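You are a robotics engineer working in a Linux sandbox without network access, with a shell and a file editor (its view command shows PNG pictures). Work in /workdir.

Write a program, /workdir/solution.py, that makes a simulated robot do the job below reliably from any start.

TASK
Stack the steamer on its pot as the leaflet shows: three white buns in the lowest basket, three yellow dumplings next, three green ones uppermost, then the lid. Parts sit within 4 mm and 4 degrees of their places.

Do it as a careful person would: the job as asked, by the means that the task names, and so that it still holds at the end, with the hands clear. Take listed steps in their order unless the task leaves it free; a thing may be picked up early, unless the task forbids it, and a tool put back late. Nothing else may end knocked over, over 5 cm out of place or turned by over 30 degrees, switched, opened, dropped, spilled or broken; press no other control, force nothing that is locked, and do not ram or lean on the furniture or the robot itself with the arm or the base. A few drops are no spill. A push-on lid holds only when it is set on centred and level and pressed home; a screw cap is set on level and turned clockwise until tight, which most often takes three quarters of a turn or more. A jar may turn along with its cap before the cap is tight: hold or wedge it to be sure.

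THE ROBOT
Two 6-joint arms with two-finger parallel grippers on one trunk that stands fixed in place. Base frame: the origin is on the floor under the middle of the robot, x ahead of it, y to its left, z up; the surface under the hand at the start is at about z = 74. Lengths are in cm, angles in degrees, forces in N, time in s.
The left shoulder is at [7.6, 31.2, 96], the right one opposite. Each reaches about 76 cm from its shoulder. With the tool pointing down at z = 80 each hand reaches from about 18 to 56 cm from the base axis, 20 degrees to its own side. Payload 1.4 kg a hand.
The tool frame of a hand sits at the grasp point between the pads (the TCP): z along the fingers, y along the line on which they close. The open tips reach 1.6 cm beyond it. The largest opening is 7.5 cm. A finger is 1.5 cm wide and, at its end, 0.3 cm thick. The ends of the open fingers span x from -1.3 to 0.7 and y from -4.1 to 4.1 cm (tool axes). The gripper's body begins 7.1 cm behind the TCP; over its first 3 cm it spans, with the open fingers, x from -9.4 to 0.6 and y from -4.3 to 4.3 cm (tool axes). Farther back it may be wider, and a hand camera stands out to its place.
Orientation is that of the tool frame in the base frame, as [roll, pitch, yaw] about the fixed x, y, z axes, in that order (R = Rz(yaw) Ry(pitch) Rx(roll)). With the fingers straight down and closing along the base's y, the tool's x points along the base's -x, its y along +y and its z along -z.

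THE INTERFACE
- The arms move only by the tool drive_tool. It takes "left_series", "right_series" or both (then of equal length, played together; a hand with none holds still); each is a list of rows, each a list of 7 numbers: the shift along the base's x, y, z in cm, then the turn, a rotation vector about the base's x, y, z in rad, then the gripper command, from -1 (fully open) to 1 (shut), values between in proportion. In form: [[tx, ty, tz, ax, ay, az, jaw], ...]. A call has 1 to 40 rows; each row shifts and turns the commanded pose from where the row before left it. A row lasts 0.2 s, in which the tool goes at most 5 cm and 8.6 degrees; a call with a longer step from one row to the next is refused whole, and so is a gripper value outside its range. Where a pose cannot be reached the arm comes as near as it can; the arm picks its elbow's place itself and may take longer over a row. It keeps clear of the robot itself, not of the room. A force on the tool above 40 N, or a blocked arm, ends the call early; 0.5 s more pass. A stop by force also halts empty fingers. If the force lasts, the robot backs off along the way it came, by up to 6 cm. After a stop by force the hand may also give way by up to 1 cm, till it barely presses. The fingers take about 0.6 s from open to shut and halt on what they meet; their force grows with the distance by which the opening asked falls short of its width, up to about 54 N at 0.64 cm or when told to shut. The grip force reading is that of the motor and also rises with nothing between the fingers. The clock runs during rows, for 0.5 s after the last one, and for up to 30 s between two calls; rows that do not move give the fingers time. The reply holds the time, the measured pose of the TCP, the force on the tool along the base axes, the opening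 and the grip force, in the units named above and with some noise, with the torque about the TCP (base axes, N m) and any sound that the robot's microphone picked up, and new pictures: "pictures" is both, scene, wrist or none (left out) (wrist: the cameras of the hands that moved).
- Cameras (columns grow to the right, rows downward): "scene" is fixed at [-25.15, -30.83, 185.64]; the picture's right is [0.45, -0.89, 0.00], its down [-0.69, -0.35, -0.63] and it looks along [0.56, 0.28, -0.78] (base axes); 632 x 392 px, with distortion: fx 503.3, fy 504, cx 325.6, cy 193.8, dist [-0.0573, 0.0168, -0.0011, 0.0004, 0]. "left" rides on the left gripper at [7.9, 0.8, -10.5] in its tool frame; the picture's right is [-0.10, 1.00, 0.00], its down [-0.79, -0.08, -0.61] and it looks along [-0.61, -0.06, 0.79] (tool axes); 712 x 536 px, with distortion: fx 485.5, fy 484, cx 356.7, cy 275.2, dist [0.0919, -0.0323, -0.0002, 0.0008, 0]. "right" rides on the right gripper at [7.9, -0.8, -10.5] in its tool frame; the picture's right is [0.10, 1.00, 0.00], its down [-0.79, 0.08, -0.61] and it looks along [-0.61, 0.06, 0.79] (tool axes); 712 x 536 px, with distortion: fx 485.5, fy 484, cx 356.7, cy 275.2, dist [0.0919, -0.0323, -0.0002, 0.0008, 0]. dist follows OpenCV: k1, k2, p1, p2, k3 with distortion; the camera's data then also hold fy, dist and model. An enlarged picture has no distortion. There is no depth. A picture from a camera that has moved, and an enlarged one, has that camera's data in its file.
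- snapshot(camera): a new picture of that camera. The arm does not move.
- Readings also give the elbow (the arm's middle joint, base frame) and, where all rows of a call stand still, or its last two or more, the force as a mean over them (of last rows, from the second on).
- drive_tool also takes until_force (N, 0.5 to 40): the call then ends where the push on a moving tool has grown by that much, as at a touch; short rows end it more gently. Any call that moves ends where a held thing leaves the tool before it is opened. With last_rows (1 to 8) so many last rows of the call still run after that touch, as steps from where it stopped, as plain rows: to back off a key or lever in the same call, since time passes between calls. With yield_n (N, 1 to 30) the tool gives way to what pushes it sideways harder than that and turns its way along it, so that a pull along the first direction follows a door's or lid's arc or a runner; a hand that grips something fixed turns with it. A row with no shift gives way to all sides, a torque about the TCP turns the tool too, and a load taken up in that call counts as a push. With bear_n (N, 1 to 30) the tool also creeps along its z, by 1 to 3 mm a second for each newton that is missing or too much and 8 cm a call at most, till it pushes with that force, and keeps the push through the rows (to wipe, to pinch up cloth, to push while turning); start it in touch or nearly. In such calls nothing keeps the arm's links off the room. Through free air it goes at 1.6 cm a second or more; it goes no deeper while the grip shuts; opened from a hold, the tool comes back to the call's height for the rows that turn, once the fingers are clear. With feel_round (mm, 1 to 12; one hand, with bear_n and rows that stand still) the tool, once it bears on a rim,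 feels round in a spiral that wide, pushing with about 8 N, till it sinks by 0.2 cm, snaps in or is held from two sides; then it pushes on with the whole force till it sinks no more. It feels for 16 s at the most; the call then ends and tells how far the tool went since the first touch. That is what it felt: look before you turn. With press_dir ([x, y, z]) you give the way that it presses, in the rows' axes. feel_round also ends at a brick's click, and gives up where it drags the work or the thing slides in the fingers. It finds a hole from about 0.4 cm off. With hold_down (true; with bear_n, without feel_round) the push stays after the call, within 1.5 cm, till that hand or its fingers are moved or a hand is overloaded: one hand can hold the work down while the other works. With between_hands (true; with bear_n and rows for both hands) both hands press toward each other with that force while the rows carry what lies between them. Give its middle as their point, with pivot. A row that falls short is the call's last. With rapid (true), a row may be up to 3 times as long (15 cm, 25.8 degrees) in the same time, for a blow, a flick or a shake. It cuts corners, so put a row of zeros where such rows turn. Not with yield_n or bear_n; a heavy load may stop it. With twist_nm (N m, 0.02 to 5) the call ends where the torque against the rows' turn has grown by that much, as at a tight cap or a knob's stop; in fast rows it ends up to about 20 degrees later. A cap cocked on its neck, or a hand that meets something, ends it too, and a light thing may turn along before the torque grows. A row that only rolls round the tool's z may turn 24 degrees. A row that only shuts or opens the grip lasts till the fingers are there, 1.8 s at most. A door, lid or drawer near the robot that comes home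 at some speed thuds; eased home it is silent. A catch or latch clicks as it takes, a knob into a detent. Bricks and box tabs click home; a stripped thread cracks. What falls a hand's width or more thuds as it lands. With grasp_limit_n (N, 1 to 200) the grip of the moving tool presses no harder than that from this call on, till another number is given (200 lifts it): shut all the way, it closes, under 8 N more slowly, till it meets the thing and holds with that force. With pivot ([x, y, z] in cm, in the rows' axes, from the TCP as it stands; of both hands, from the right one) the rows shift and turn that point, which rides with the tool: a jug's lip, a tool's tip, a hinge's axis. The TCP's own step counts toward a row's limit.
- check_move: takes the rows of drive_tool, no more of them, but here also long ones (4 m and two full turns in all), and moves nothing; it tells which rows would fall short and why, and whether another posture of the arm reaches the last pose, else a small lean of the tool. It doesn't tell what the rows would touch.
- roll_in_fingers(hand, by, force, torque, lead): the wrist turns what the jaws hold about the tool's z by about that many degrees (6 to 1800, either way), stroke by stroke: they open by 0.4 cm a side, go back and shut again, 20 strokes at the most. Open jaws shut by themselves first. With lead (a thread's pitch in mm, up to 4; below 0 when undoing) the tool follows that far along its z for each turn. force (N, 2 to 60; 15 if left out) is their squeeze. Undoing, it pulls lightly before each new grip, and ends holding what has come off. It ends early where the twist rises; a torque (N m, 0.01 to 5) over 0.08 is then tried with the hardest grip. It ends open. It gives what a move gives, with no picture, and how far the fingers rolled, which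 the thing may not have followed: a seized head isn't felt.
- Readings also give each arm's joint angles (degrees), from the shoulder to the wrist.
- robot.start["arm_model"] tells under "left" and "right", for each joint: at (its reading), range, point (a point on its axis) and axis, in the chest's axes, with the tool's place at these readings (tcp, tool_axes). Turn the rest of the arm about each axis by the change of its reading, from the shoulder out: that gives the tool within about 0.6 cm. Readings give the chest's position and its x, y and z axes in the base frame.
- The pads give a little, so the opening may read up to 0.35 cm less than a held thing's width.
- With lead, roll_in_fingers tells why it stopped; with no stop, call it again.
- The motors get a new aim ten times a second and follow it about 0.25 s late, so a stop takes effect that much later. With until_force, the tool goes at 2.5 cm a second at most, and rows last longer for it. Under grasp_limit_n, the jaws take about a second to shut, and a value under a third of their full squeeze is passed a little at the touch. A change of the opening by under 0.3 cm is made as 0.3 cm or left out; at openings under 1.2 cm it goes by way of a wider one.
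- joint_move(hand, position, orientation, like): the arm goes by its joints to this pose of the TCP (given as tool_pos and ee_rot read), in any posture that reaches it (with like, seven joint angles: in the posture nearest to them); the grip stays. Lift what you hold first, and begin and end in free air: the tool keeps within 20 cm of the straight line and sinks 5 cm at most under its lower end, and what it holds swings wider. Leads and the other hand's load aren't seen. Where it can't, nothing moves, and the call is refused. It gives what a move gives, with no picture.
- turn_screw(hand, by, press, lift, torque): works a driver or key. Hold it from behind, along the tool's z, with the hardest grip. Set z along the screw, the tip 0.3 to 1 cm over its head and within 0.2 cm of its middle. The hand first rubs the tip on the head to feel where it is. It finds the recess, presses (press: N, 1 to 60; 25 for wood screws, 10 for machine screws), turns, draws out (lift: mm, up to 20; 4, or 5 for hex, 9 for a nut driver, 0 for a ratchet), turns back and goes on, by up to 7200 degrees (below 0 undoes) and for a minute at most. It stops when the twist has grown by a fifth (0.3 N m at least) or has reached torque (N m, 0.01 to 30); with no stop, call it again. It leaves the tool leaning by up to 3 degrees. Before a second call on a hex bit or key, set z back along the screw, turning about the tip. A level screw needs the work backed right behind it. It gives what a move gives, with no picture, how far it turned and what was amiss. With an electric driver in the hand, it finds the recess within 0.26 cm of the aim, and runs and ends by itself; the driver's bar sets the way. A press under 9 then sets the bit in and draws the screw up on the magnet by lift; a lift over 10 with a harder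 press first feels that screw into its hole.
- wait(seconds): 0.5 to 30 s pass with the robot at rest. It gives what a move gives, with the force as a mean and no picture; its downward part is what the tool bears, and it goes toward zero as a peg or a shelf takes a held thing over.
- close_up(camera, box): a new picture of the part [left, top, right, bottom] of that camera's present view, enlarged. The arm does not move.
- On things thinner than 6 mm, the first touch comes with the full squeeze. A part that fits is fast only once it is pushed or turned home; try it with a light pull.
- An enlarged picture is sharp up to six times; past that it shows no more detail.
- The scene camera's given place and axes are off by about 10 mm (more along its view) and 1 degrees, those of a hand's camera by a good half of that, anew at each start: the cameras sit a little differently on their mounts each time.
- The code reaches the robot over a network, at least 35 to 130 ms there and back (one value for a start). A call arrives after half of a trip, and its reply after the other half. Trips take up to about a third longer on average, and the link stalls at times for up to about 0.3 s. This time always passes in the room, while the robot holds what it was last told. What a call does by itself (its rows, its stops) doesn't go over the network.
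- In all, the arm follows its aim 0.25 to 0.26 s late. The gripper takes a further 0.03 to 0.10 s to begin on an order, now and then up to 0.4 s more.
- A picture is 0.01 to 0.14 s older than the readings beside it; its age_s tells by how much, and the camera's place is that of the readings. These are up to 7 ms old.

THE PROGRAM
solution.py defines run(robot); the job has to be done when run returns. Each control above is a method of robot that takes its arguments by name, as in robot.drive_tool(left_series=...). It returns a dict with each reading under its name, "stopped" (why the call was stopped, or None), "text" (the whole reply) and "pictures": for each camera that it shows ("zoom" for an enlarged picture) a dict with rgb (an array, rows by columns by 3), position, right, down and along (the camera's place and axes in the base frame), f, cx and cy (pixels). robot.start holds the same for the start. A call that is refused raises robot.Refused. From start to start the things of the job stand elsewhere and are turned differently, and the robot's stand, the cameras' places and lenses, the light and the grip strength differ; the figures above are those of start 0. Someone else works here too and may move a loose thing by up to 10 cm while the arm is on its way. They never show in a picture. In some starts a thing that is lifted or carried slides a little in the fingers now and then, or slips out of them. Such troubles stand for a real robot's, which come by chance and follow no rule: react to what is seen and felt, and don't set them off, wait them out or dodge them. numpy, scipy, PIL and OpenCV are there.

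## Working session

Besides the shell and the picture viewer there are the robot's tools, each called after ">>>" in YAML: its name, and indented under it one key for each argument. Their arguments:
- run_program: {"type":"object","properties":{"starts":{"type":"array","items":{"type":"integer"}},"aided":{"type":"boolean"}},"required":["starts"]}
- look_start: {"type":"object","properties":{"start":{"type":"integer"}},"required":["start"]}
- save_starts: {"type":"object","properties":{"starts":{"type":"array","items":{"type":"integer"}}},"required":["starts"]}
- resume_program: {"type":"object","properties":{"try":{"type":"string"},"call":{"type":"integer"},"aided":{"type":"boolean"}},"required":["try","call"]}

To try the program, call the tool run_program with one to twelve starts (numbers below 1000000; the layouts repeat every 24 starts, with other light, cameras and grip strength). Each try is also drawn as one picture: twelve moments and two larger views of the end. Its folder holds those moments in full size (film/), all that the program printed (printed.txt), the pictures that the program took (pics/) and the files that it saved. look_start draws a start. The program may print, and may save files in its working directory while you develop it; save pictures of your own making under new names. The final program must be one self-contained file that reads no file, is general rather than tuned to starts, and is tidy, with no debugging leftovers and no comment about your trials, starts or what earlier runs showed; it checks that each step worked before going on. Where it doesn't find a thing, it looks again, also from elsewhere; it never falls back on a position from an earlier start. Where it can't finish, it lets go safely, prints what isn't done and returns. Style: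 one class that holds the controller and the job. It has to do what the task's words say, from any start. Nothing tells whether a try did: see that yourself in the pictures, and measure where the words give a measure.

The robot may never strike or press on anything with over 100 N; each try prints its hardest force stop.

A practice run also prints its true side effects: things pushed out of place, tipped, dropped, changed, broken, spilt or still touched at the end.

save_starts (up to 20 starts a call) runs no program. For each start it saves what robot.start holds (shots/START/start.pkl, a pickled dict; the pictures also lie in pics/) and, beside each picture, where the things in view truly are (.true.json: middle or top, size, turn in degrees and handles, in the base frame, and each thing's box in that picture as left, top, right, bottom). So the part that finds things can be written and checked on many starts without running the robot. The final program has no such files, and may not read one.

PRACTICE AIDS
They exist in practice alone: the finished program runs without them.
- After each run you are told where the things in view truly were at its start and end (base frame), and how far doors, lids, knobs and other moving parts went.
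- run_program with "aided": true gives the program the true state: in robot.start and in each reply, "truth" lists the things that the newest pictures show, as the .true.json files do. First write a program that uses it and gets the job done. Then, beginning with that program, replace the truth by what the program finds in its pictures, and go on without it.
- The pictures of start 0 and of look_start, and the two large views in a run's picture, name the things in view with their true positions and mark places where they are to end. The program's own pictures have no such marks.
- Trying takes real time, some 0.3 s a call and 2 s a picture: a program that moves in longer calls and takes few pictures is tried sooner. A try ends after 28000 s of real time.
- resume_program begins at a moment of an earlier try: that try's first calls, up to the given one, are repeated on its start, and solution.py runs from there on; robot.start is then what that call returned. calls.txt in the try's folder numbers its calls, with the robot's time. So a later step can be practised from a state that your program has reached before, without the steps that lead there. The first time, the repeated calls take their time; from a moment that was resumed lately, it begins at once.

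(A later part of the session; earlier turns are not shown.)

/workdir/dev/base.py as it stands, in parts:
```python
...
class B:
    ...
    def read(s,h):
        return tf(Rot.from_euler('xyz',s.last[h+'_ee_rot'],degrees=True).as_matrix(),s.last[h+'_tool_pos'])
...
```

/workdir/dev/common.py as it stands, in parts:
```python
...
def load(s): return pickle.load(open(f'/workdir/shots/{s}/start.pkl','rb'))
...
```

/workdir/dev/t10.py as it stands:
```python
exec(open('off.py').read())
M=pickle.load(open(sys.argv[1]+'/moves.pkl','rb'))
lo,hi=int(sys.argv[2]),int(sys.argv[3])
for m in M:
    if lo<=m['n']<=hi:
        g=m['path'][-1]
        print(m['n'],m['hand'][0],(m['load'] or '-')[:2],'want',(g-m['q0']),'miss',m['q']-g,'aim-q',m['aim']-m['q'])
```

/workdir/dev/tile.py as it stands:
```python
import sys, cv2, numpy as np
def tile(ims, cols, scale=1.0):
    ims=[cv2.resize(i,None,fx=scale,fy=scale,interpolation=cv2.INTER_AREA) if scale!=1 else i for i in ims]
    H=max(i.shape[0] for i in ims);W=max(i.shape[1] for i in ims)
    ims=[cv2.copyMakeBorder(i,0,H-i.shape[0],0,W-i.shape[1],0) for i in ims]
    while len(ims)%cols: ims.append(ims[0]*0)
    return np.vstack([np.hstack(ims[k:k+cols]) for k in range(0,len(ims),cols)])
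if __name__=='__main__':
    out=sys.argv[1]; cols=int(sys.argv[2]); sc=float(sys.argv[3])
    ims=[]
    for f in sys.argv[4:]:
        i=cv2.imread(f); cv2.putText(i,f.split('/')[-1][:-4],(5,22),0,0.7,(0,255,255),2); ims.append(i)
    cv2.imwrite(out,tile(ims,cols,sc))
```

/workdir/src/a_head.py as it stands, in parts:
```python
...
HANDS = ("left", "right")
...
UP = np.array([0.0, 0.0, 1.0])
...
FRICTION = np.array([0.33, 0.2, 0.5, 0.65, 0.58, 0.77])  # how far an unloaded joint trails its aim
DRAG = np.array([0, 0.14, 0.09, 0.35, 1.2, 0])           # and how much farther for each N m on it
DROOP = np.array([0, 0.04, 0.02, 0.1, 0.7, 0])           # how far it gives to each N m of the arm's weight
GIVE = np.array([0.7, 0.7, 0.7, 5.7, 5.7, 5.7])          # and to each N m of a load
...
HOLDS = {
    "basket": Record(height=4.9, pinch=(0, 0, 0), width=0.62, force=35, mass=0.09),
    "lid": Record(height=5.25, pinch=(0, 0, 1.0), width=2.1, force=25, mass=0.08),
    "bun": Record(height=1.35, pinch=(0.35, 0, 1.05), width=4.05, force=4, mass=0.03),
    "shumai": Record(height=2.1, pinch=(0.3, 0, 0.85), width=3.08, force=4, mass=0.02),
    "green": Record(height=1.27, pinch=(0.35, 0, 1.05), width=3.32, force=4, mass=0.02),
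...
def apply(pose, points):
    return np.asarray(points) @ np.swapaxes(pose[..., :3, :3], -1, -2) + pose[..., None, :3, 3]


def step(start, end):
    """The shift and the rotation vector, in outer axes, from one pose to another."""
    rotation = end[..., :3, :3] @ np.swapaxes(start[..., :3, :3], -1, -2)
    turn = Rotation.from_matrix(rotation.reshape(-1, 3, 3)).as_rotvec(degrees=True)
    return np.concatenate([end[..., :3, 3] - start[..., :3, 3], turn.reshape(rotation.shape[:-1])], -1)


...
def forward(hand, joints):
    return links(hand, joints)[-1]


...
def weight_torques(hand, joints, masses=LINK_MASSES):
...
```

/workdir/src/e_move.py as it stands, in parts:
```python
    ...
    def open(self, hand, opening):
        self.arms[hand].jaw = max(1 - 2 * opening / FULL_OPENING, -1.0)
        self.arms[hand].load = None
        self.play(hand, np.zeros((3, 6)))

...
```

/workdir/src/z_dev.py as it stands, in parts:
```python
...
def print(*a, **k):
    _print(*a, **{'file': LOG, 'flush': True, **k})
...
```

```bash
cd /workdir/dev && python t10.py ../runs/012_start5 444 490; echo; python t10.py ../runs/012_start5 360 376; echo;  python t10.py ../runs/012_start5 402 415; echo; python t10.py ../runs/012_start5 236 247
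```

```text
446 l sh want [-0.36  0.    0.    0.   -1.19 -2.14] miss [ 0.12  0.1   0.03  0.04 -0.03  0.25] aim-q [-0.45 -0.67 -0.2  -0.28 -0.78 -0.9 ]
447 l sh want [-0.29  0.    0.    0.   -0.43 -0.83] miss [-0.03  0.05 -0.33  0.09 -0.06  0.12] aim-q [-0.41 -0.63  0.15 -0.33 -0.74 -1.02]
448 l sh want [-0.08  8.32 -6.65  4.2  -0.26 -0.62] miss [-0.03  0.92 -2.02  0.51 -0.23 -0.28] aim-q [-0.38  0.23  1.11 -0.11 -0.57 -0.75]
453 l sh want [0.   0.   0.   0.66 0.21 0.  ] miss [ 0.1  -0.02 -0.88 -0.23  0.09  0.  ] aim-q [-0.1  -0.58  0.71  0.45  0.49 -0.01]
454 l sh want [0.   0.   0.   0.86 0.   0.  ] miss [-0.01 -0.08 -0.03 -0.62 -0.09 -0.01] aim-q [ 0.01 -0.52 -0.14  1.07  0.01  0.  ]
455 l sh want [0.   0.   0.   0.64 0.1  0.  ] miss [ 0.05  0.08 -0.16  0.63  0.01  0.  ] aim-q [-0.05 -0.68 -0.    0.44  0.54 -0.01]
456 l sh want [ 0.   0.   0.  -0.5  0.   0. ] miss [-0.05  0.08 -1.    0.91 -0.12  0.  ] aim-q [ 0.05 -0.68  0.83 -2.09  0.03 -0.01]
457 l sh want [0. 2. 0. 0. 0. 0.] miss [-0.    0.84 -1.71  0.32 -0.    0.  ] aim-q [ 0.    0.12  1.55 -0.51 -0.09 -0.  ]
458 l sh want [0.   0.   0.   0.66 0.12 0.  ] miss [ 0.    0.06 -1.32  0.38 -0.02 -0.01] aim-q [-0.   -0.66  1.15 -0.03  0.57  0.  ]
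459 l sh want [0.   0.58 0.   0.52 0.   0.  ] miss [ 0.03 -0.41 -1.    0.01 -0.01  0.  ] aim-q [-0.03  1.16  0.83  0.21 -0.08 -0.01]
460 l sh want [0.   0.88 0.   0.67 0.   0.  ] miss [ 0.03  1.03 -2.08  0.55 -0.01  0.  ] aim-q [-0.03  0.13  1.91 -0.34 -0.08 -0.01]
462 l - want [ -0.36 -10.34   5.83  -0.66  -0.35  -0.26] miss [ 0.13  0.26 -0.3   0.98 -0.14  0.16] aim-q [-0.13 -3.01  1.76 -0.83 -0.56  0.9 ]
463 l - want [-1.06 -7.45  6.4   1.3  -0.61 -0.9 ] miss [-0.03  0.6  -1.78  0.36 -0.2  -0.3 ] aim-q [-0.33 -3.23  3.24 -0.22 -0.51 -0.5 ]
468 l - want [ 0.52  7.07 -2.3  -6.74 -1.96 -4.13] miss [ 0.06  0.   -0.91  0.84  0.14  0.23] aim-q [ 0.39  0.55  0.26 -1.93 -0.79 -0.93]
471 l - want [0.32 0.57 0.   0.   0.   0.  ] miss [-0.04 -0.26 -1.17  0.24  0.    0.  ] aim-q [ 0.49  0.82  1.05 -0.33 -0.09 -0.  ]
472 l - want [0.  0.8 0.  0.5 0.  0. ] miss [-0.18 -0.2  -0.52 -0.33 -0.01 -0.  ] aim-q [ 0.18  1.02  0.4   0.35 -0.08  0.  ]
473 l - want [0.   0.45 0.   0.69 0.   0.  ] miss [-0.03  0.32 -1.11  0.42  0.01 -0.  ] aim-q [ 0.03  0.7   0.99 -0.08 -0.09  0.  ]
474 l - want [ 0.07  4.29  1.93 -1.88  0.32 -0.13] miss [ 0.14 -0.32 -0.07  0.56 -0.02 -0.18] aim-q [ 0.33  1.11  1.75 -1.6   0.6  -0.52]
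477 l - want [ 0.    0.    0.   -0.71  0.    0.  ] miss [-0.12  0.33 -3.37  0.74 -0.1   0.1 ] aim-q [ 0.12 -0.85  3.25 -2.34  0.01 -0.1 ]
478 l - want [0.   0.   0.   1.65 0.   0.  ] miss [-0.02  0.2  -1.52 -0.18  0.01 -0.01] aim-q [ 0.02 -0.72  1.41  0.15 -0.09  0.01]
479 l - want [0.   0.   0.   1.25 0.   0.  ] miss [ 0.04  0.12 -1.48  0.07 -0.01  0.  ] aim-q [-0.04 -0.64  1.36 -0.03 -0.07 -0.  ]
480 l - want [0.   0.   0.   0.94 0.   0.  ] miss [ 0.01  0.15 -1.58  0.33 -0.01  0.01] aim-q [-0.01 -0.67  1.46 -0.32 -0.08 -0.01]
481 l - want [0.   0.   0.   0.71 0.   0.  ] miss [-0.05  0.26 -2.49  0.45  0.02 -0.01] aim-q [ 0.05 -0.78  2.37 -0.56 -0.1   0.01]
482 l - want [0.   0.   0.   1.14 0.   0.  ] miss [-0.06  0.48 -3.9   0.18 -0.01  0.  ] aim-q [ 0.06 -1.    3.78 -0.45 -0.07 -0.  ]
483 l - want [0.   4.51 3.55 1.32 0.   0.  ] miss [ 0.04  1.99 -2.25  1.18 -0.01  0.  ] aim-q [-0.04 -1.07  3.94 -1.55 -0.08 -0.  ]
484 l - want [ 0.   -0.5   0.   -1.01  0.    0.  ] miss [ 0.06  0.71 -5.2   1.71 -0.09 -0.  ] aim-q [-0.06 -3.8   5.08 -2.93  0.    0.  ]
485 l - want [0.   1.18 1.2  0.66 0.   0.  ] miss [-0.02  0.3   1.86 -1.4   0.01 -0.1 ] aim-q [ 0.02  0.43  0.04  0.82 -0.09  0.1 ]
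486 l - want [ 0.   -1.13  0.    0.23  0.    0.  ] miss [-0.04  0.38 -4.85  2.72 -0.09  0.  ] aim-q [ 0.04 -3.48  4.74 -1.9   0.   -0.  ]
487 l - want [ 0.    1.44  0.7  -0.3   0.21  0.  ] miss [-0.04  0.38 -1.37  0.35 -0.13 -0.  ] aim-q [ 0.04  0.24  3.06 -2.24  0.71  0.  ]
488 l - want [0.   0.29 0.33 0.13 0.   0.  ] miss [ 0.02 -0.34  2.77 -1.08 -0.27 -0.01] aim-q [-0.02  0.82  0.29  0.29  0.19  0.01]

361 l sh want [0.15 0.   0.   0.   2.04 1.84] miss [ 0.18 -0.11 -0.    0.1  -0.35 -0.04] aim-q [ 0.24 -0.48 -0.17 -0.35  1.03  0.95]
362 l sh want [ 0.2   4.42  0.91 -1.97  1.58  0.97] miss [-0.13  0.35 -0.3   0.59 -0.1  -0.27] aim-q [ 0.49  0.9   1.53 -1.9   0.91  1.22]
367 l sh want [ 0.14  0.    0.   -0.53  0.14  0.  ] miss [-0.01  0.04 -0.58  0.44  0.25  0.  ] aim-q [ 0.47 -0.64  0.41 -2.3   0.63 -0.  ]
368 l sh want [ 0.05  0.    0.    0.   -0.13  0.  ] miss [-0.02  0.05 -0.88  0.15 -0.07 -0.1 ] aim-q [ 0.49 -0.66  0.71 -0.38 -1.01  0.1 ]
369 l sh want [ 0.    0.    0.    0.6  -0.11  0.  ] miss [-0.06  0.   -0.43  0.07 -0.09 -0.  ] aim-q [ 0.06 -0.61  0.25  0.53 -0.99  0.  ]
370 l sh want [0.   0.   0.   0.27 0.   0.  ] miss [-0.09  0.1  -2.21  1.62 -0.   -0.  ] aim-q [ 0.09 -0.71  2.03 -1.05 -0.21  0.  ]
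371 l sh want [0.   2.56 0.   0.   0.   0.  ] miss [-0.09  0.56 -1.3   0.18  0.   -0.  ] aim-q [ 0.09  0.59  1.13 -0.4  -0.22  0.  ]
372 l sh want [0.   0.   0.   0.98 0.   0.  ] miss [ 0.    0.05 -2.21  0.43 -0.01  0.  ] aim-q [-0.   -0.67  2.04 -0.07 -0.21 -0.  ]
373 l sh want [0.   0.97 0.   1.27 0.   0.  ] miss [ 0.04 -0.02 -0.96 -0.04 -0.01  0.  ] aim-q [-0.04  0.97  0.79  0.25 -0.21 -0.  ]
374 l sh want [ 0.    0.48  0.    0.72  0.   -0.28] miss [-0.01  0.93 -1.93  0.93  0.01 -0.12] aim-q [ 0.01  0.04  1.76 -0.68 -0.23 -0.56]
376 l - want [ -0.91 -10.28   6.59  -1.24  -1.    -0.5 ] miss [ 0.21  0.53 -0.66  0.15 -0.2   0.4 ] aim-q [-0.39 -3.21  2.04 -1.54 -0.83  0.63]

402 r sh want [ 0.06  5.41 -2.4   1.48 -0.52 -0.01] miss [ 0.28  0.01 -0.15 -0.03 -0.38  0.01] aim-q [-0.02  1.57 -1.36  1.07 -0.73 -0.01]
407 r sh want [-0.21  0.    0.   -0.22  0.28  0.  ] miss [-0.06 -0.14  0.12 -0.14 -0.09  0.  ] aim-q [-0.16 -0.5  -0.31 -1.31  0.68  0.01]
408 r sh want [-0.19  0.    0.    0.    0.25  0.  ] miss [ 0.14 -0.04  0.1  -0.02 -0.15  0.  ] aim-q [-0.34 -0.6  -0.28 -0.33  0.83  0.01]
409 r sh want [-0.13  0.    0.    0.    0.19  0.  ] miss [ 0.07 -0.04  0.04  0.05  0.21  0.1 ] aim-q [-0.41 -0.6  -0.23 -0.4   0.62 -0.09]
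410 r sh want [0.   1.14 0.   0.   0.   0.  ] miss [ 0.06 -0.06 -0.15  0.06 -0.11 -0.1 ] aim-q [-0.06  1.65 -0.04 -0.41  0.08  0.1 ]
411 r sh want [0.3  0.   0.   0.31 1.12 0.  ] miss [-0.04 -0.07 -0.07  0.71 -0.12 -0.  ] aim-q [ 0.19 -0.57 -0.12  0.34  0.71  0.01]
412 r sh want [ 0.    0.23  0.   -0.9  -0.54  0.  ] miss [-0.05  0.01  0.01  0.42  0.14 -0.  ] aim-q [ 0.05  1.6  -0.2  -1.81 -0.85  0.01]
413 r sh want [ 0.06  0.    0.   -0.45 -0.14  0.  ] miss [-0.02 -0.13  0.12 -0.76 -0.16  0.1 ] aim-q [ 0.19 -0.51 -0.31 -1.06 -0.69 -0.09]
415 r - want [ -0.25 -10.96   9.98  -4.24  -0.24   0.04] miss [-0.03  0.03  0.01 -0.16 -0.07  0.16] aim-q [-0.17 -2.33  0.82 -1.02 -0.66  0.71]

236 l bu want [-0.09  0.    0.   -0.21  0.55  0.  ] miss [ 0.1  -0.06 -0.04  0.16 -0.05  0.  ] aim-q [-0.36 -0.57 -0.16 -1.4   0.85 -0.02]
237 l bu want [-0.08  9.37 -9.59  5.43  0.24  0.59] miss [ 0.01  0.23 -0.66  0.11  0.06 -0.1 ] aim-q [-0.37  1.13 -0.59  0.59  0.8   0.99]
242 l bu want [0.   1.22 0.   0.   0.   0.  ] miss [ 0.1  -0.16 -0.25 -0.07 -0.1  -0.1 ] aim-q [-0.1   1.45  0.06 -0.16  0.1   0.09]
243 l bu want [ 0.05  0.28  0.    0.18 -0.12  0.  ] miss [ 0.18  0.48 -0.05  0.38  0.01 -0.  ] aim-q [ 0.12  0.96 -0.14  0.29 -0.56 -0.01]
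244 l bu want [ 0.   -0.46  0.   -0.28  0.    0.  ] miss [-0.08  0.23 -1.23  0.06 -0.01  0.  ] aim-q [ 0.08 -2.96  1.04 -1.19  0.01 -0.01]
245 l bu want [0.   0.2  0.   0.79 0.   0.  ] miss [-0.01  0.01 -0.2  -0.2   0.1  -0.  ] aim-q [ 0.01  1.2   0.01  0.73 -0.1  -0.01]
247 l - want [  0.01 -12.2    9.13  -2.15   0.05  -0.07] miss [ 0.12  0.68 -1.06  0.52  0.04  0.07] aim-q [ 0.18 -3.14  2.05 -1.55  0.68 -0.07]
```

```bash
cd /workdir && cat runs/012_start0/dev.log | cut -c1-230 | sed -n 15,140p
```

```text
plan basket [71.5 38.5 74. ] left 2.11 4.0 tilt 40.0 incline 0.0 lean 0.0 heads -24.0 -24.0
   look 47 l t91 2 | ba 0.84/1 e[-0.3   0.07  0.  ] tl0/0
   settle 48 True 1 [-0.15 -0.48 -0.36 -0.04  0.69 -0.35] -> [ 0.   -0.16 -0.21 -0.03  0.19 -0.04]
   look 51 l t97 2 | ba 0.71/3 e[-0.29  0.07  0.  ] tl0/0
   settleH 52 True 1 [ 0.4   0.1   0.    0.06 -0.06 -0.02] -> [-0.08  0.1   0.    0.02  1.15  0.04]
   settle 54 True 2 [-0.51  0.07 -1.6  -0.09  2.66  0.05] -> [-0.02 -0.02  0.12  0.63  1.27  0.22]
closed basket 0.53 [-0.2  -0.03  0.01  0.69  1.76  0.22]
   look 61 l t117 0 | 
   look 63 r t118 9 | po 0.93/3 e[0. 0. 0.] tl0/0 | ba* 0.82/3 e[ 0.03 -0.06 -0.04] tl9/9
setting [  0.     0.     0.     0.     0.   -45.27] held [   2.85    7.44    3.99  -30.2  -140.76   10.  ]
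   settle 65 True 0 [-0.03  0.05 -0.12  0.09  0.14 -0.05] -> [-0.03  0.05 -0.12  0.09  0.14 -0.05]
   look 68 r t124 9 | po 0.82/0 e[0. 0. 0.] tl0/0 | ba* 0.88/1 e[ 0.06 -0.09 -0.02] tl2/2
   settleH 73 True 5 [ 0.18 -0.09  0.    0.22  0.18 -8.96] -> [ 0.09  0.    0.   -0.38 -0.81 -0.18]
   look 76 r t138 9 | po 0.81/0 e[0. 0. 0.] tl0/0 | ba* 0.88/0 e[-0.   -0.02  0.01] tl1/1
seated? [ -0.09   0.11   0.11   0.86   0.55 -54.09]
   look 81 r t147 9 | ba 0.90/0 e[ 0.04  0.01 -0.01] tl0/0 | po 0.93/1 e[0. 0. 0.] tl0/0
placed basket [ 0.06  0.01  0.23 13.75]
plan basket [63.1  4.8 79.2] left 2.14 4.0 tilt 32.0 incline 0.0 lean 0.0 heads -75.0 -61.0
   look 86 l t154 2 | ba 0.85/4 e[ 0.03  0.02 -0.03] tl0/0
   settle 86 True 0 [ 0.03  0.16 -0.26  0.22  0.12  0.19] -> [ 0.03  0.16 -0.26  0.22  0.12  0.19]
   look 89 l t157 2 | ba 0.84/1 e[ 0.02  0.01 -0.03] tl0/0
   settleH 89 True 0 [ 0.1   0.03 -0.    0.35  0.12  0.16] -> [ 0.1   0.03 -0.    0.35  0.12  0.16]
   settle 90 True 1 [-0.04  0.11 -0.72  0.67  0.8   0.18] -> [-0.13  0.13 -0.12  0.32  0.75  0.14]
closed basket 0.53 [-0.05  0.11  0.34  0.21  0.16 -0.49]
   look 97 l t169 1 | 
   look 99 r t171 9 | po 0.91/8 e[0. 0. 0.] tl0/0 | ba* 0.79/0 e[ 0.1  -0.04 -0.23] tl5/5
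setting [  0.     0.     0.     0.     0.   -41.17] held [   2.2     7.7     3.72  -82.05 -128.03   24.  ]
   settle 100 True 1 [-0.46 -0.15 -1.69  0.87  2.19 -0.28] -> [-0.1  -0.1   0.09  0.19  0.87 -0.09]
   look 103 r t176 9 | po 0.79/5 e[0. 0. 0.] tl0/0 | ba* 0.90/8 e[ 0.03 -0.14 -0.05] tl2/2
   settleH 107 True 4 [ 0.25 -0.1   0.   -1.27  0.25  5.16] -> [ 0.08  0.04  0.    0.13  0.19 -0.04]
   look 110 r t188 9 | po 0.70/1 e[0. 0. 0.] tl0/0 | ba* 0.87/1 e[-0.04 -0.02 -0.02] tl0/0
seated? [ -0.1    0.07   0.08  -0.13  -0.27 -35.91]
   look 115 r t197 8 | ba 0.90/0 e[-0.03 -0.05 -0.01] tl0/0
placed basket [0.14 0.01 0.3  0.25]
plan bun [59.8 22.5 75.2] left 1.59 6.8 tilt 48.0 incline 0.0 lean 0.0 heads -6.0 -38.0
   look 122 l t209 2 | bu 0.85/1 e[-0.2  -0.14 -0.02] tl0/0
   settle 124 True 2 [ 0.22  0.26  0.12 -0.34 -0.03  0.94] -> [-0.04  0.04 -0.01 -0.36  0.65  0.7 ]
   look 127 l t216 5 | bu 0.94/2 e[-0.16 -0.19 -0.01] tl0/0 | bu 0.81/1 e[-0.21 -0.14 -0.02] tl0/0 | gr 0.95/0 e[-0.11 -0.17 -0.03] tl0/0 | sh 0.95/1 e[-0.22 -0.09 -0.  ] tl0/0
   settleH 128 True 1 [ 0.21 -0.27  0.   -0.27 -0.32 -0.23] -> [ 0.04 -0.15  0.   -0.17  0.12 -0.1 ]
   settle 130 True 2 [-0.47 -0.06 -1.52  0.08  1.77 -0.09] -> [ 0.07 -0.08  0.11 -0.17  0.13 -0.02]
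closed bun 4.0 [-0.03 -0.04  0.11 -0.14  0.39 -0.  ]
   look 134 l t226 3 | bu 0.89/1 e[-0.17 -0.19 -0.01] tl0/0 | gr 0.92/2 e[-0.12 -0.18 -0.03] tl0/0 | sh 0.95/3 e[-0.23 -0.11 -0.  ] tl0/0
   look 139 l t236 1 | bu* 1.00/1 e[ 0.11 -0.14 -0.1 ] tl5/5
   look 141 r t238 8 | po 0.79/1 e[0. 0. 0.] tl0/0 | ba 0.88/0 e[-0.04 -0.06  0.  ] tl0/0
setting [  0.    0.    0.1   0.    0.  -60. ] held [   1.28   -0.      1.85   -6.94 -131.87    3.01]
   settle 143 True 0 [ 0.11  0.16  0.27 -0.14  0.16  0.05] -> [ 0.11  0.16  0.27 -0.14  0.16  0.05]
   look 146 l t244 0 | 
   look 148 r t246 7 | ba 0.87/1 e[-0.05 -0.07  0.  ] tl0/0
   settleH 149 True 1 [ 0.1   0.05  0.    0.15 -0.04  0.22] -> [ 0.09 -0.01  0.    0.04 -0.07  0.11]
   settle 153 False 3 [-0.01  0.03 -0.31  0.21  0.29  0.17] -> [ 0.05  0.02  0.16  0.04 -0.07  0.13]
   look 158 r t263 9 | po 0.82/1 e[0. 0. 0.] tl0/0 | ba 0.91/0 e[-0.05 -0.07  0.01] tl0/0 | bu 0.85/1 e[ 0.16 -0.01  0.  ] tl0/0
placed bun [0.04 0.01 0.03 0.  ]
plan bun [53.9 16.8 75.2] left 0.88 6.8 tilt 45.0 incline 11.0 lean 0.0 heads 42.0 16.0
   look 165 l t275 4 | bu 0.95/1 e[-0.18 -0.2  -0.01] tl0/0 | gr 0.93/4 e[-0.13 -0.19 -0.03] tl0/0
   settle 165 True 0 [ 0.21  0.02  0.13 -0.12 -0.61  0.38] -> [ 0.21  0.02  0.13 -0.12 -0.61  0.38]
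   look 168 l t279 5 | bu 0.97/1 e[-0.18 -0.2  -0.01] tl0/0 | sh 0.95/0 e[-0.03 -0.13  0.  ] tl0/0 | gr 0.92/0 e[-0.14 -0.19 -0.03] tl0/0
   settleH 168 True 0 [-0.03  0.13  0.   -0.07  0.41  0.11] -> [-0.03  0.13  0.   -0.07  0.41  0.11]
   settle 172 True 4 [-0.48  0.37 -1.36  0.66  1.88  0.13] -> [ 0.02 -0.15  0.11 -0.89  0.39 -0.34]
closed bun 3.85 [-0.05  0.17  0.03 -0.81  0.81 -0.12]
   look 177 l t292 4 | sh 0.91/2 e[-0.03 -0.13  0.  ] tl0/0 | gr 0.87/1 e[-0.14 -0.19 -0.04] tl0/0 | bu* 0.79/1 e[-0.15 -0.26 -0.12] tl0/0
   look 182 l t302 3 | bu 0.97/3 e[-0.22  0.07  0.01] tl0/0 | bu* 0.75/2 e[ 0.02 -0.2  -0.06] tl5/5
   look 184 r t303 6 | ba 0.96/23 e[-0.3   0.13 -0.01] tl0/0 | ba 0.81/41 MISS | bu 0.91/0 e[-0.19  0.05  0.01] tl0/0
setting [  0.     0.     0.35   0.     0.   -72.  ] held [   1.28   -0.31    2.05   30.68 -133.95  -29.07]
   settle 187 True 3 [ 0.22 -0.31  0.67  0.4  -0.32 -0.8 ] -> [-0.01 -0.03  0.2  -0.2   0.6  -0.4 ]
   look 190 l t312 2 | ba 0.85/21 e[-0.29  0.09 -0.  ] tl0/0
   look 192 r t314 7 | ba 0.95/11 e[-0.25  0.08 -0.  ] tl0/0 | bu 0.87/0 e[-0.16  0.03  0.  ] tl0/0
   settleH 196 True 4 [ 0.3   0.09 -0.   -0.08 -0.01  0.4 ] -> [-0.07  0.02  0.    0.08  0.38  0.16]
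   settle 200 False 3 [-0.04  0.    0.35  0.01  0.25  0.15] -> [ 0.18 -0.01  0.11 -1.57  0.64 -0.4 ]
   look 205 r t335 8 | ba 0.98/4 e[-0.23  0.08 -0.01] tl0/0 | bu 0.91/0 e[-0.16  0.01  0.  ] tl0/0 | bu 0.88/2 e[-0.24 -0.13 -0.  ] tl0/0
placed bun [0.46 0.01 0.02 0.  ]
plan bun [63.7  8.5 80.4] right 0.54 5.2 tilt 57.0 incline 7.0 lean 0.0 heads 46.0 40.0
   look 212 r t346 0 | 
   settle 213 True 1 [-0.3   0.26 -0.33 -0.18  0.44 -0.21] -> [-0.08  0.04 -0.36 -0.12  0.35 -0.22]
   look 216 r t352 0 | 
   settleH 216 True 0 [ 0.14  0.04 -0.   -0.1   0.21 -0.01] -> [ 0.14  0.04 -0.   -0.1   0.21 -0.01]
   settle 218 True 2 [-0.01 -0.05 -0.91 -0.49  0.88 -0.01] -> [ 0.07  0.1  -0.13  0.48  0.65  0.84]
closed bun 3.98 [ 0.1   0.13 -0.11  0.6   0.67  0.95]
   look 222 r t360 0 | 
   look 227 r t366 1 | bu* 0.86/1 e[-0.16 -0.09 -0.03] tl6/6
   look 229 l t368 5 | po 0.74/3 e[0. 0. 0.] tl0/0 | ba 0.92/6 e[-0.23  0.04  0.03] tl0/0 | bu 0.76/5 e[-0.1   0.06 -0.01] tl0/0
setting [  0.    0.    0.1   0.    0.  -75. ] held [   1.43   -0.13    1.97   67.86 -109.87  -44.02]
   settle 230 True 1 [-0.43  0.19 -0.29 -0.19  0.91  0.47] -> [-0.09 -0.04 -0.2   0.    0.59  0.17]
   look 233 r t375 0 | 
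   look 235 l t376 3 | ba 0.88/13 e[-0.21  0.03  0.04] tl0/0
   settleH 237 True 2 [ 0.27  0.06 -0.    0.04 -0.02 -0.15] -> [-0.01 -0.01  0.   -0.25  0.72 -0.14]
   settle 238 True 0 [-0.06 -0.05 -0.19 -0.47  0.88 -0.07] -> [-0.06 -0.05 -0.19 -0.47  0.88 -0.07]
   look 243 l t391 5 | po 0.58/2 e[0. 0. 0.] tl0/0 | ba 0.95/5 e[-0.21  0.02  0.05] tl0/0 | bu 0.82/2 e[-0.14 -0.    0.03] tl0/0
placed bun [0.27 0.01 0.04 0.  ]
plan bun [40.8 12.6 75.2] left 0.66 5.8 tilt 30.0 incline -8.0 lean 0.0 heads -90.0 -20.0
   look 250 l t404 5 | sh 0.88/5 e[-0.05 -0.09 -0.  ] tl0/0 | gr 0.92/0 e[-0.02 -0.31 -0.02] tl0/0 | bu 0.90/3 e[-0.11 -0.33 -0.03] tl0/0 | sh 0.89/1 e[-0.02 -0.16 -0.04] tl0/0
   settle 250 True 0 [ 0.17  0.23 -0.06  0.36  0.03  0.19] -> [ 0.17  0.23 -0.06  0.36  0.03  0.19]
   look 253 l t408 5 | sh 0.92/2 e[-0.05 -0.09 -0.  ] tl0/0 | gr 0.81/0 e[-0.02 -0.31 -0.03] tl0/0 | bu 0.90/1 e[-0.11 -0.32 -0.03] tl0/0 | sh 0.89/5 e[-0.02 -0.17 -0.04] tl0/0
   settleH 254 True 1 [ 0.32 -0.09  0.    0.08 -0.34  0.17] -> [-0.04  0.05  0.    0.43  0.49  0.13]
   settle 255 True 1 [-0.45  0.21 -0.92  0.9   1.83  0.15] -> [-0.08 -0.   -0.15  0.12  0.72  0.13]
closed bun 3.96 [-0.05  0.01 -0.14  0.03  0.67  0.18]
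   look 259 l t416 5 | sh 0.90/2 e[-0.05 -0.09 -0.  ] tl0/0 | gr 0.83/0 e[-0.02 -0.31 -0.03] tl0/0 | sh 0.92/2 e[-0.02 -0.16 -0.04] tl0/0 | bu* 0.76/3 e[-0.18 -0.27 -0.03] tl2/1
   look 264 l t428 4 | ba 0.95/9 e[-0.2   0.01  0.05] tl0/0 | bu 0.88/2 e[-0.21 -0.02  0.03] tl0/0 | bu* 0.72/1 e[-0.09 -0.07 -0.11] tl6/5
   look 266 r t430 8 | ba 0.96/3 e[-0.19  0.01  0.05] tl0/0 | bu 0.81/0 e[-0.08  0.04 -0.02] tl0/0 | bu* 0.91/1 e[-0.06 -0.06 -0.13] tl6/5
the bun cannot be set down as it is held
Traceback (most recent call last):
  File "solution.py", line 1521, in run
    self.fill(unfilled[0])
    ~~~~~~~~~^^^^^^^^^^^^^
  File "solution.py", line 1493, in fill
    self.put(thing, slot, post)
    ~~~~~~~~^^^^^^^^^^^^^^^^^^^
  File "solution.py", line 1418, in put
    setting = self.plan_setting(thing, slot)
  File "solution.py", line 1012, in plan_setting
    raise Setback(f"the {thing.kind} cannot be set down as it is held")
<run_path>.Setback: the bun cannot be set down as it is held

During handling of the above exception, another exception occurred:

Traceback (most recent call last):
  File "solution.py", line 1600, in run
    EXPERIMENT(S) if 'EXPERIMENT' in globals() else S.run()
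                                                    ~~~~~^^
  File "solution.py", line 1524, in run
    self.recover()
    ~~~~~~~~~~~~^^
  File "solution.py", line 1509, in recover
    raise RuntimeError("holding")
RuntimeError: holding
```

```bash
cd /workdir/dev && cat t11.py; cat > t12.py <<'EOF'
exec(open('off.py').read())
def nominal(m,q,way):
    hand=m['hand']; own=weight_torques(hand,q); load=np.zeros(6)
    if m['load']: load=weight_torques(hand,q,[(6,apply(m['held'],[2*UP])[0],HOLDS[m['load']].mass)])
    return way*(FRICTION+DRAG*abs(own+load))-DROOP*own-GIVE*load
for run in sys.argv[1:]:
    M=pickle.load(open(run+'/moves.pkl','rb'))
    for hand in HANDS:
      for lo,hi in ((0,45),(45,75),(75,250),(250,400),(400,600)):
        A=[];b=[]
        for m in M:
            if m['hand']!=hand or not lo<=m['n']<hi: continue
            prev=m['path'][-2] if len(m['path'])>1 else m['q0']
            if len(m['path'])>1 and abs(m['path'][-1]-prev).max()<.03: prev=m['path'][-3] if len(m['path'])>2 else m['q0']
            d=m['q']-prev; way=np.sign(d)
            r=m['aim']-m['q']-nominal(m,m['q'],way)
            P=forward(hand,m['aim']); J=step(P,forward(hand,m['aim']+.01*np.eye(6))).T/.01
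            Ji=inv(J)
            for j in range(6):
                if abs(d[j])>1: A.append(-Ji[j]); b.append(r[j])
        if len(b)<12: continue
        A=np.array(A);b=np.array(b)
        c=np.linalg.lstsq(A,b,rcond=None)[0]
        print(run[-11:],hand,lo,len(b),'c',c,'rms %.2f -> %.2f'%(b.std(),(b-A@c).std()))
EOF
python t12.py ../runs/012_start5 ../runs/012_start0 ../runs/011_start0; grep -n "joint_move" ../runs/012_start5/calls.txt
```

```text
exec(open('off.py').read())
def robust(X,Y,reg):
    w=np.ones(len(Y))
    for _ in range(10):
        c=np.linalg.solve(X.T@(X*w[:,None])+np.diag(reg),X.T@(w*Y)); r=Y-X@c; w=1/(1+(r/.25)**2)
    return c,r
M=sum([pickle.load(open(run+'/moves.pkl','rb')) for run in sys.argv[1:]],[])
for h in HANDS:
    for j in range(6):
        X=[];Y=[];B=[]
        for m in M:
            if m['hand']!=h or m['load'] in('basket','lid') or len(m['path'])>1: continue
            prev=m['q0']
            d=(m['q']-prev)[j]; tau=weight_torques(h,m['q'])[j]
            if abs(d)>.25 and d*(m['path'][-1]-prev)[j]>0:
                w=np.sign(d); X.append([w,w*abs(tau),tau,1]); Y.append((m['aim']-m['q'])[j]); B.append(abs(d))
        X=np.array(X);Y=np.array(Y);B=np.array(B)
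        if len(Y)<8: continue
        c,r=robust(X,Y,[0.01,.01,.01,3]); r*=X[:,0]
        print(h,j+1,len(Y),'a,b,d,e',c.round(3),'tau %.2f..%.2f'%(X[:,2].min(),X[:,2].max()),'mad %.2f'%(1.48*np.median(abs(r))),'by size',[round(float(np.median(r[(B>lo)&(B<=hi)])),2) if ((B>lo)&(B<=hi)).any() else None for lo,hi in((0,1),(1,3),(3,10),(10,200))])
/012_start5 left 0 46 c [ 0.05 -0.12  0.01  0.08 -0.05 -0.11] rms 0.36 -> 0.30
/012_start5 left 45 22 c [ 0.01 -0.05  0.04  0.04 -0.02 -0.01] rms 0.22 -> 0.21
/012_start5 left 75 83 c [-0.01 -0.18  0.12 -0.07 -0.13 -0.35] rms 0.39 -> 0.35
/012_start5 left 250 112 c [ 0.09 -0.17 -0.    0.04 -0.03  0.1 ] rms 0.80 -> 0.49
/012_start5 left 400 69 c [-0.07 -0.62  0.81 -0.84 -0.46 -0.71] rms 1.89 -> 1.11
/012_start5 right 0 52 c [ 0.03 -0.03  0.07  0.05 -0.01 -0.1 ] rms 0.28 -> 0.26
/012_start5 right 75 50 c [ 0.05 -0.02  0.19  0.03 -0.23 -0.21] rms 0.31 -> 0.28
/012_start5 right 250 30 c [ 0.05 -0.09  0.12  0.03 -0.1  -0.3 ] rms 0.33 -> 0.31
/012_start5 right 400 19 c [-0.14  0.22 -0.    0.23  0.09  0.09] rms 0.27 -> 0.22
/012_start0 left 0 45 c [-0.05 -0.01  0.04 -0.07  0.06  0.16] rms 0.20 -> 0.18
/012_start0 left 45 34 c [-0.02  0.03  0.21 -0.07 -0.09  0.09] rms 0.32 -> 0.23
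/012_start0 left 75 101 c [ 0.02  0.01  0.31 -0.09 -0.2   0.18] rms 0.37 -> 0.26
/012_start0 right 0 52 c [-0.06 -0.    0.02 -0.07  0.04  0.1 ] rms 0.21 -> 0.20
/012_start0 right 75 46 c [-0.11  0.21  0.04  0.06 -0.14  0.28] rms 0.31 -> 0.26
/011_start0 left 0 45 c [-0.07 -0.04 -0.06 -0.18  0.    0.15] rms 0.35 -> 0.19
73:73 137.1 s joint_moveTraceback (most recent call last):
  File "/workdir/dev/t12.py", line 16, in <module>
    r=m['aim']-m['q']-nominal(m,m['q'],way)
                      ~~~~~~~^^^^^^^^^^^^^^
  File "/workdir/dev/t12.py", line 4, in nominal
    if m['load']: load=weight_torques(hand,q,[(6,apply(m['held'],[2*UP])[0],HOLDS[m['load']].mass)])
                                                       ~^^^^^^^^
KeyError: 'held'
```

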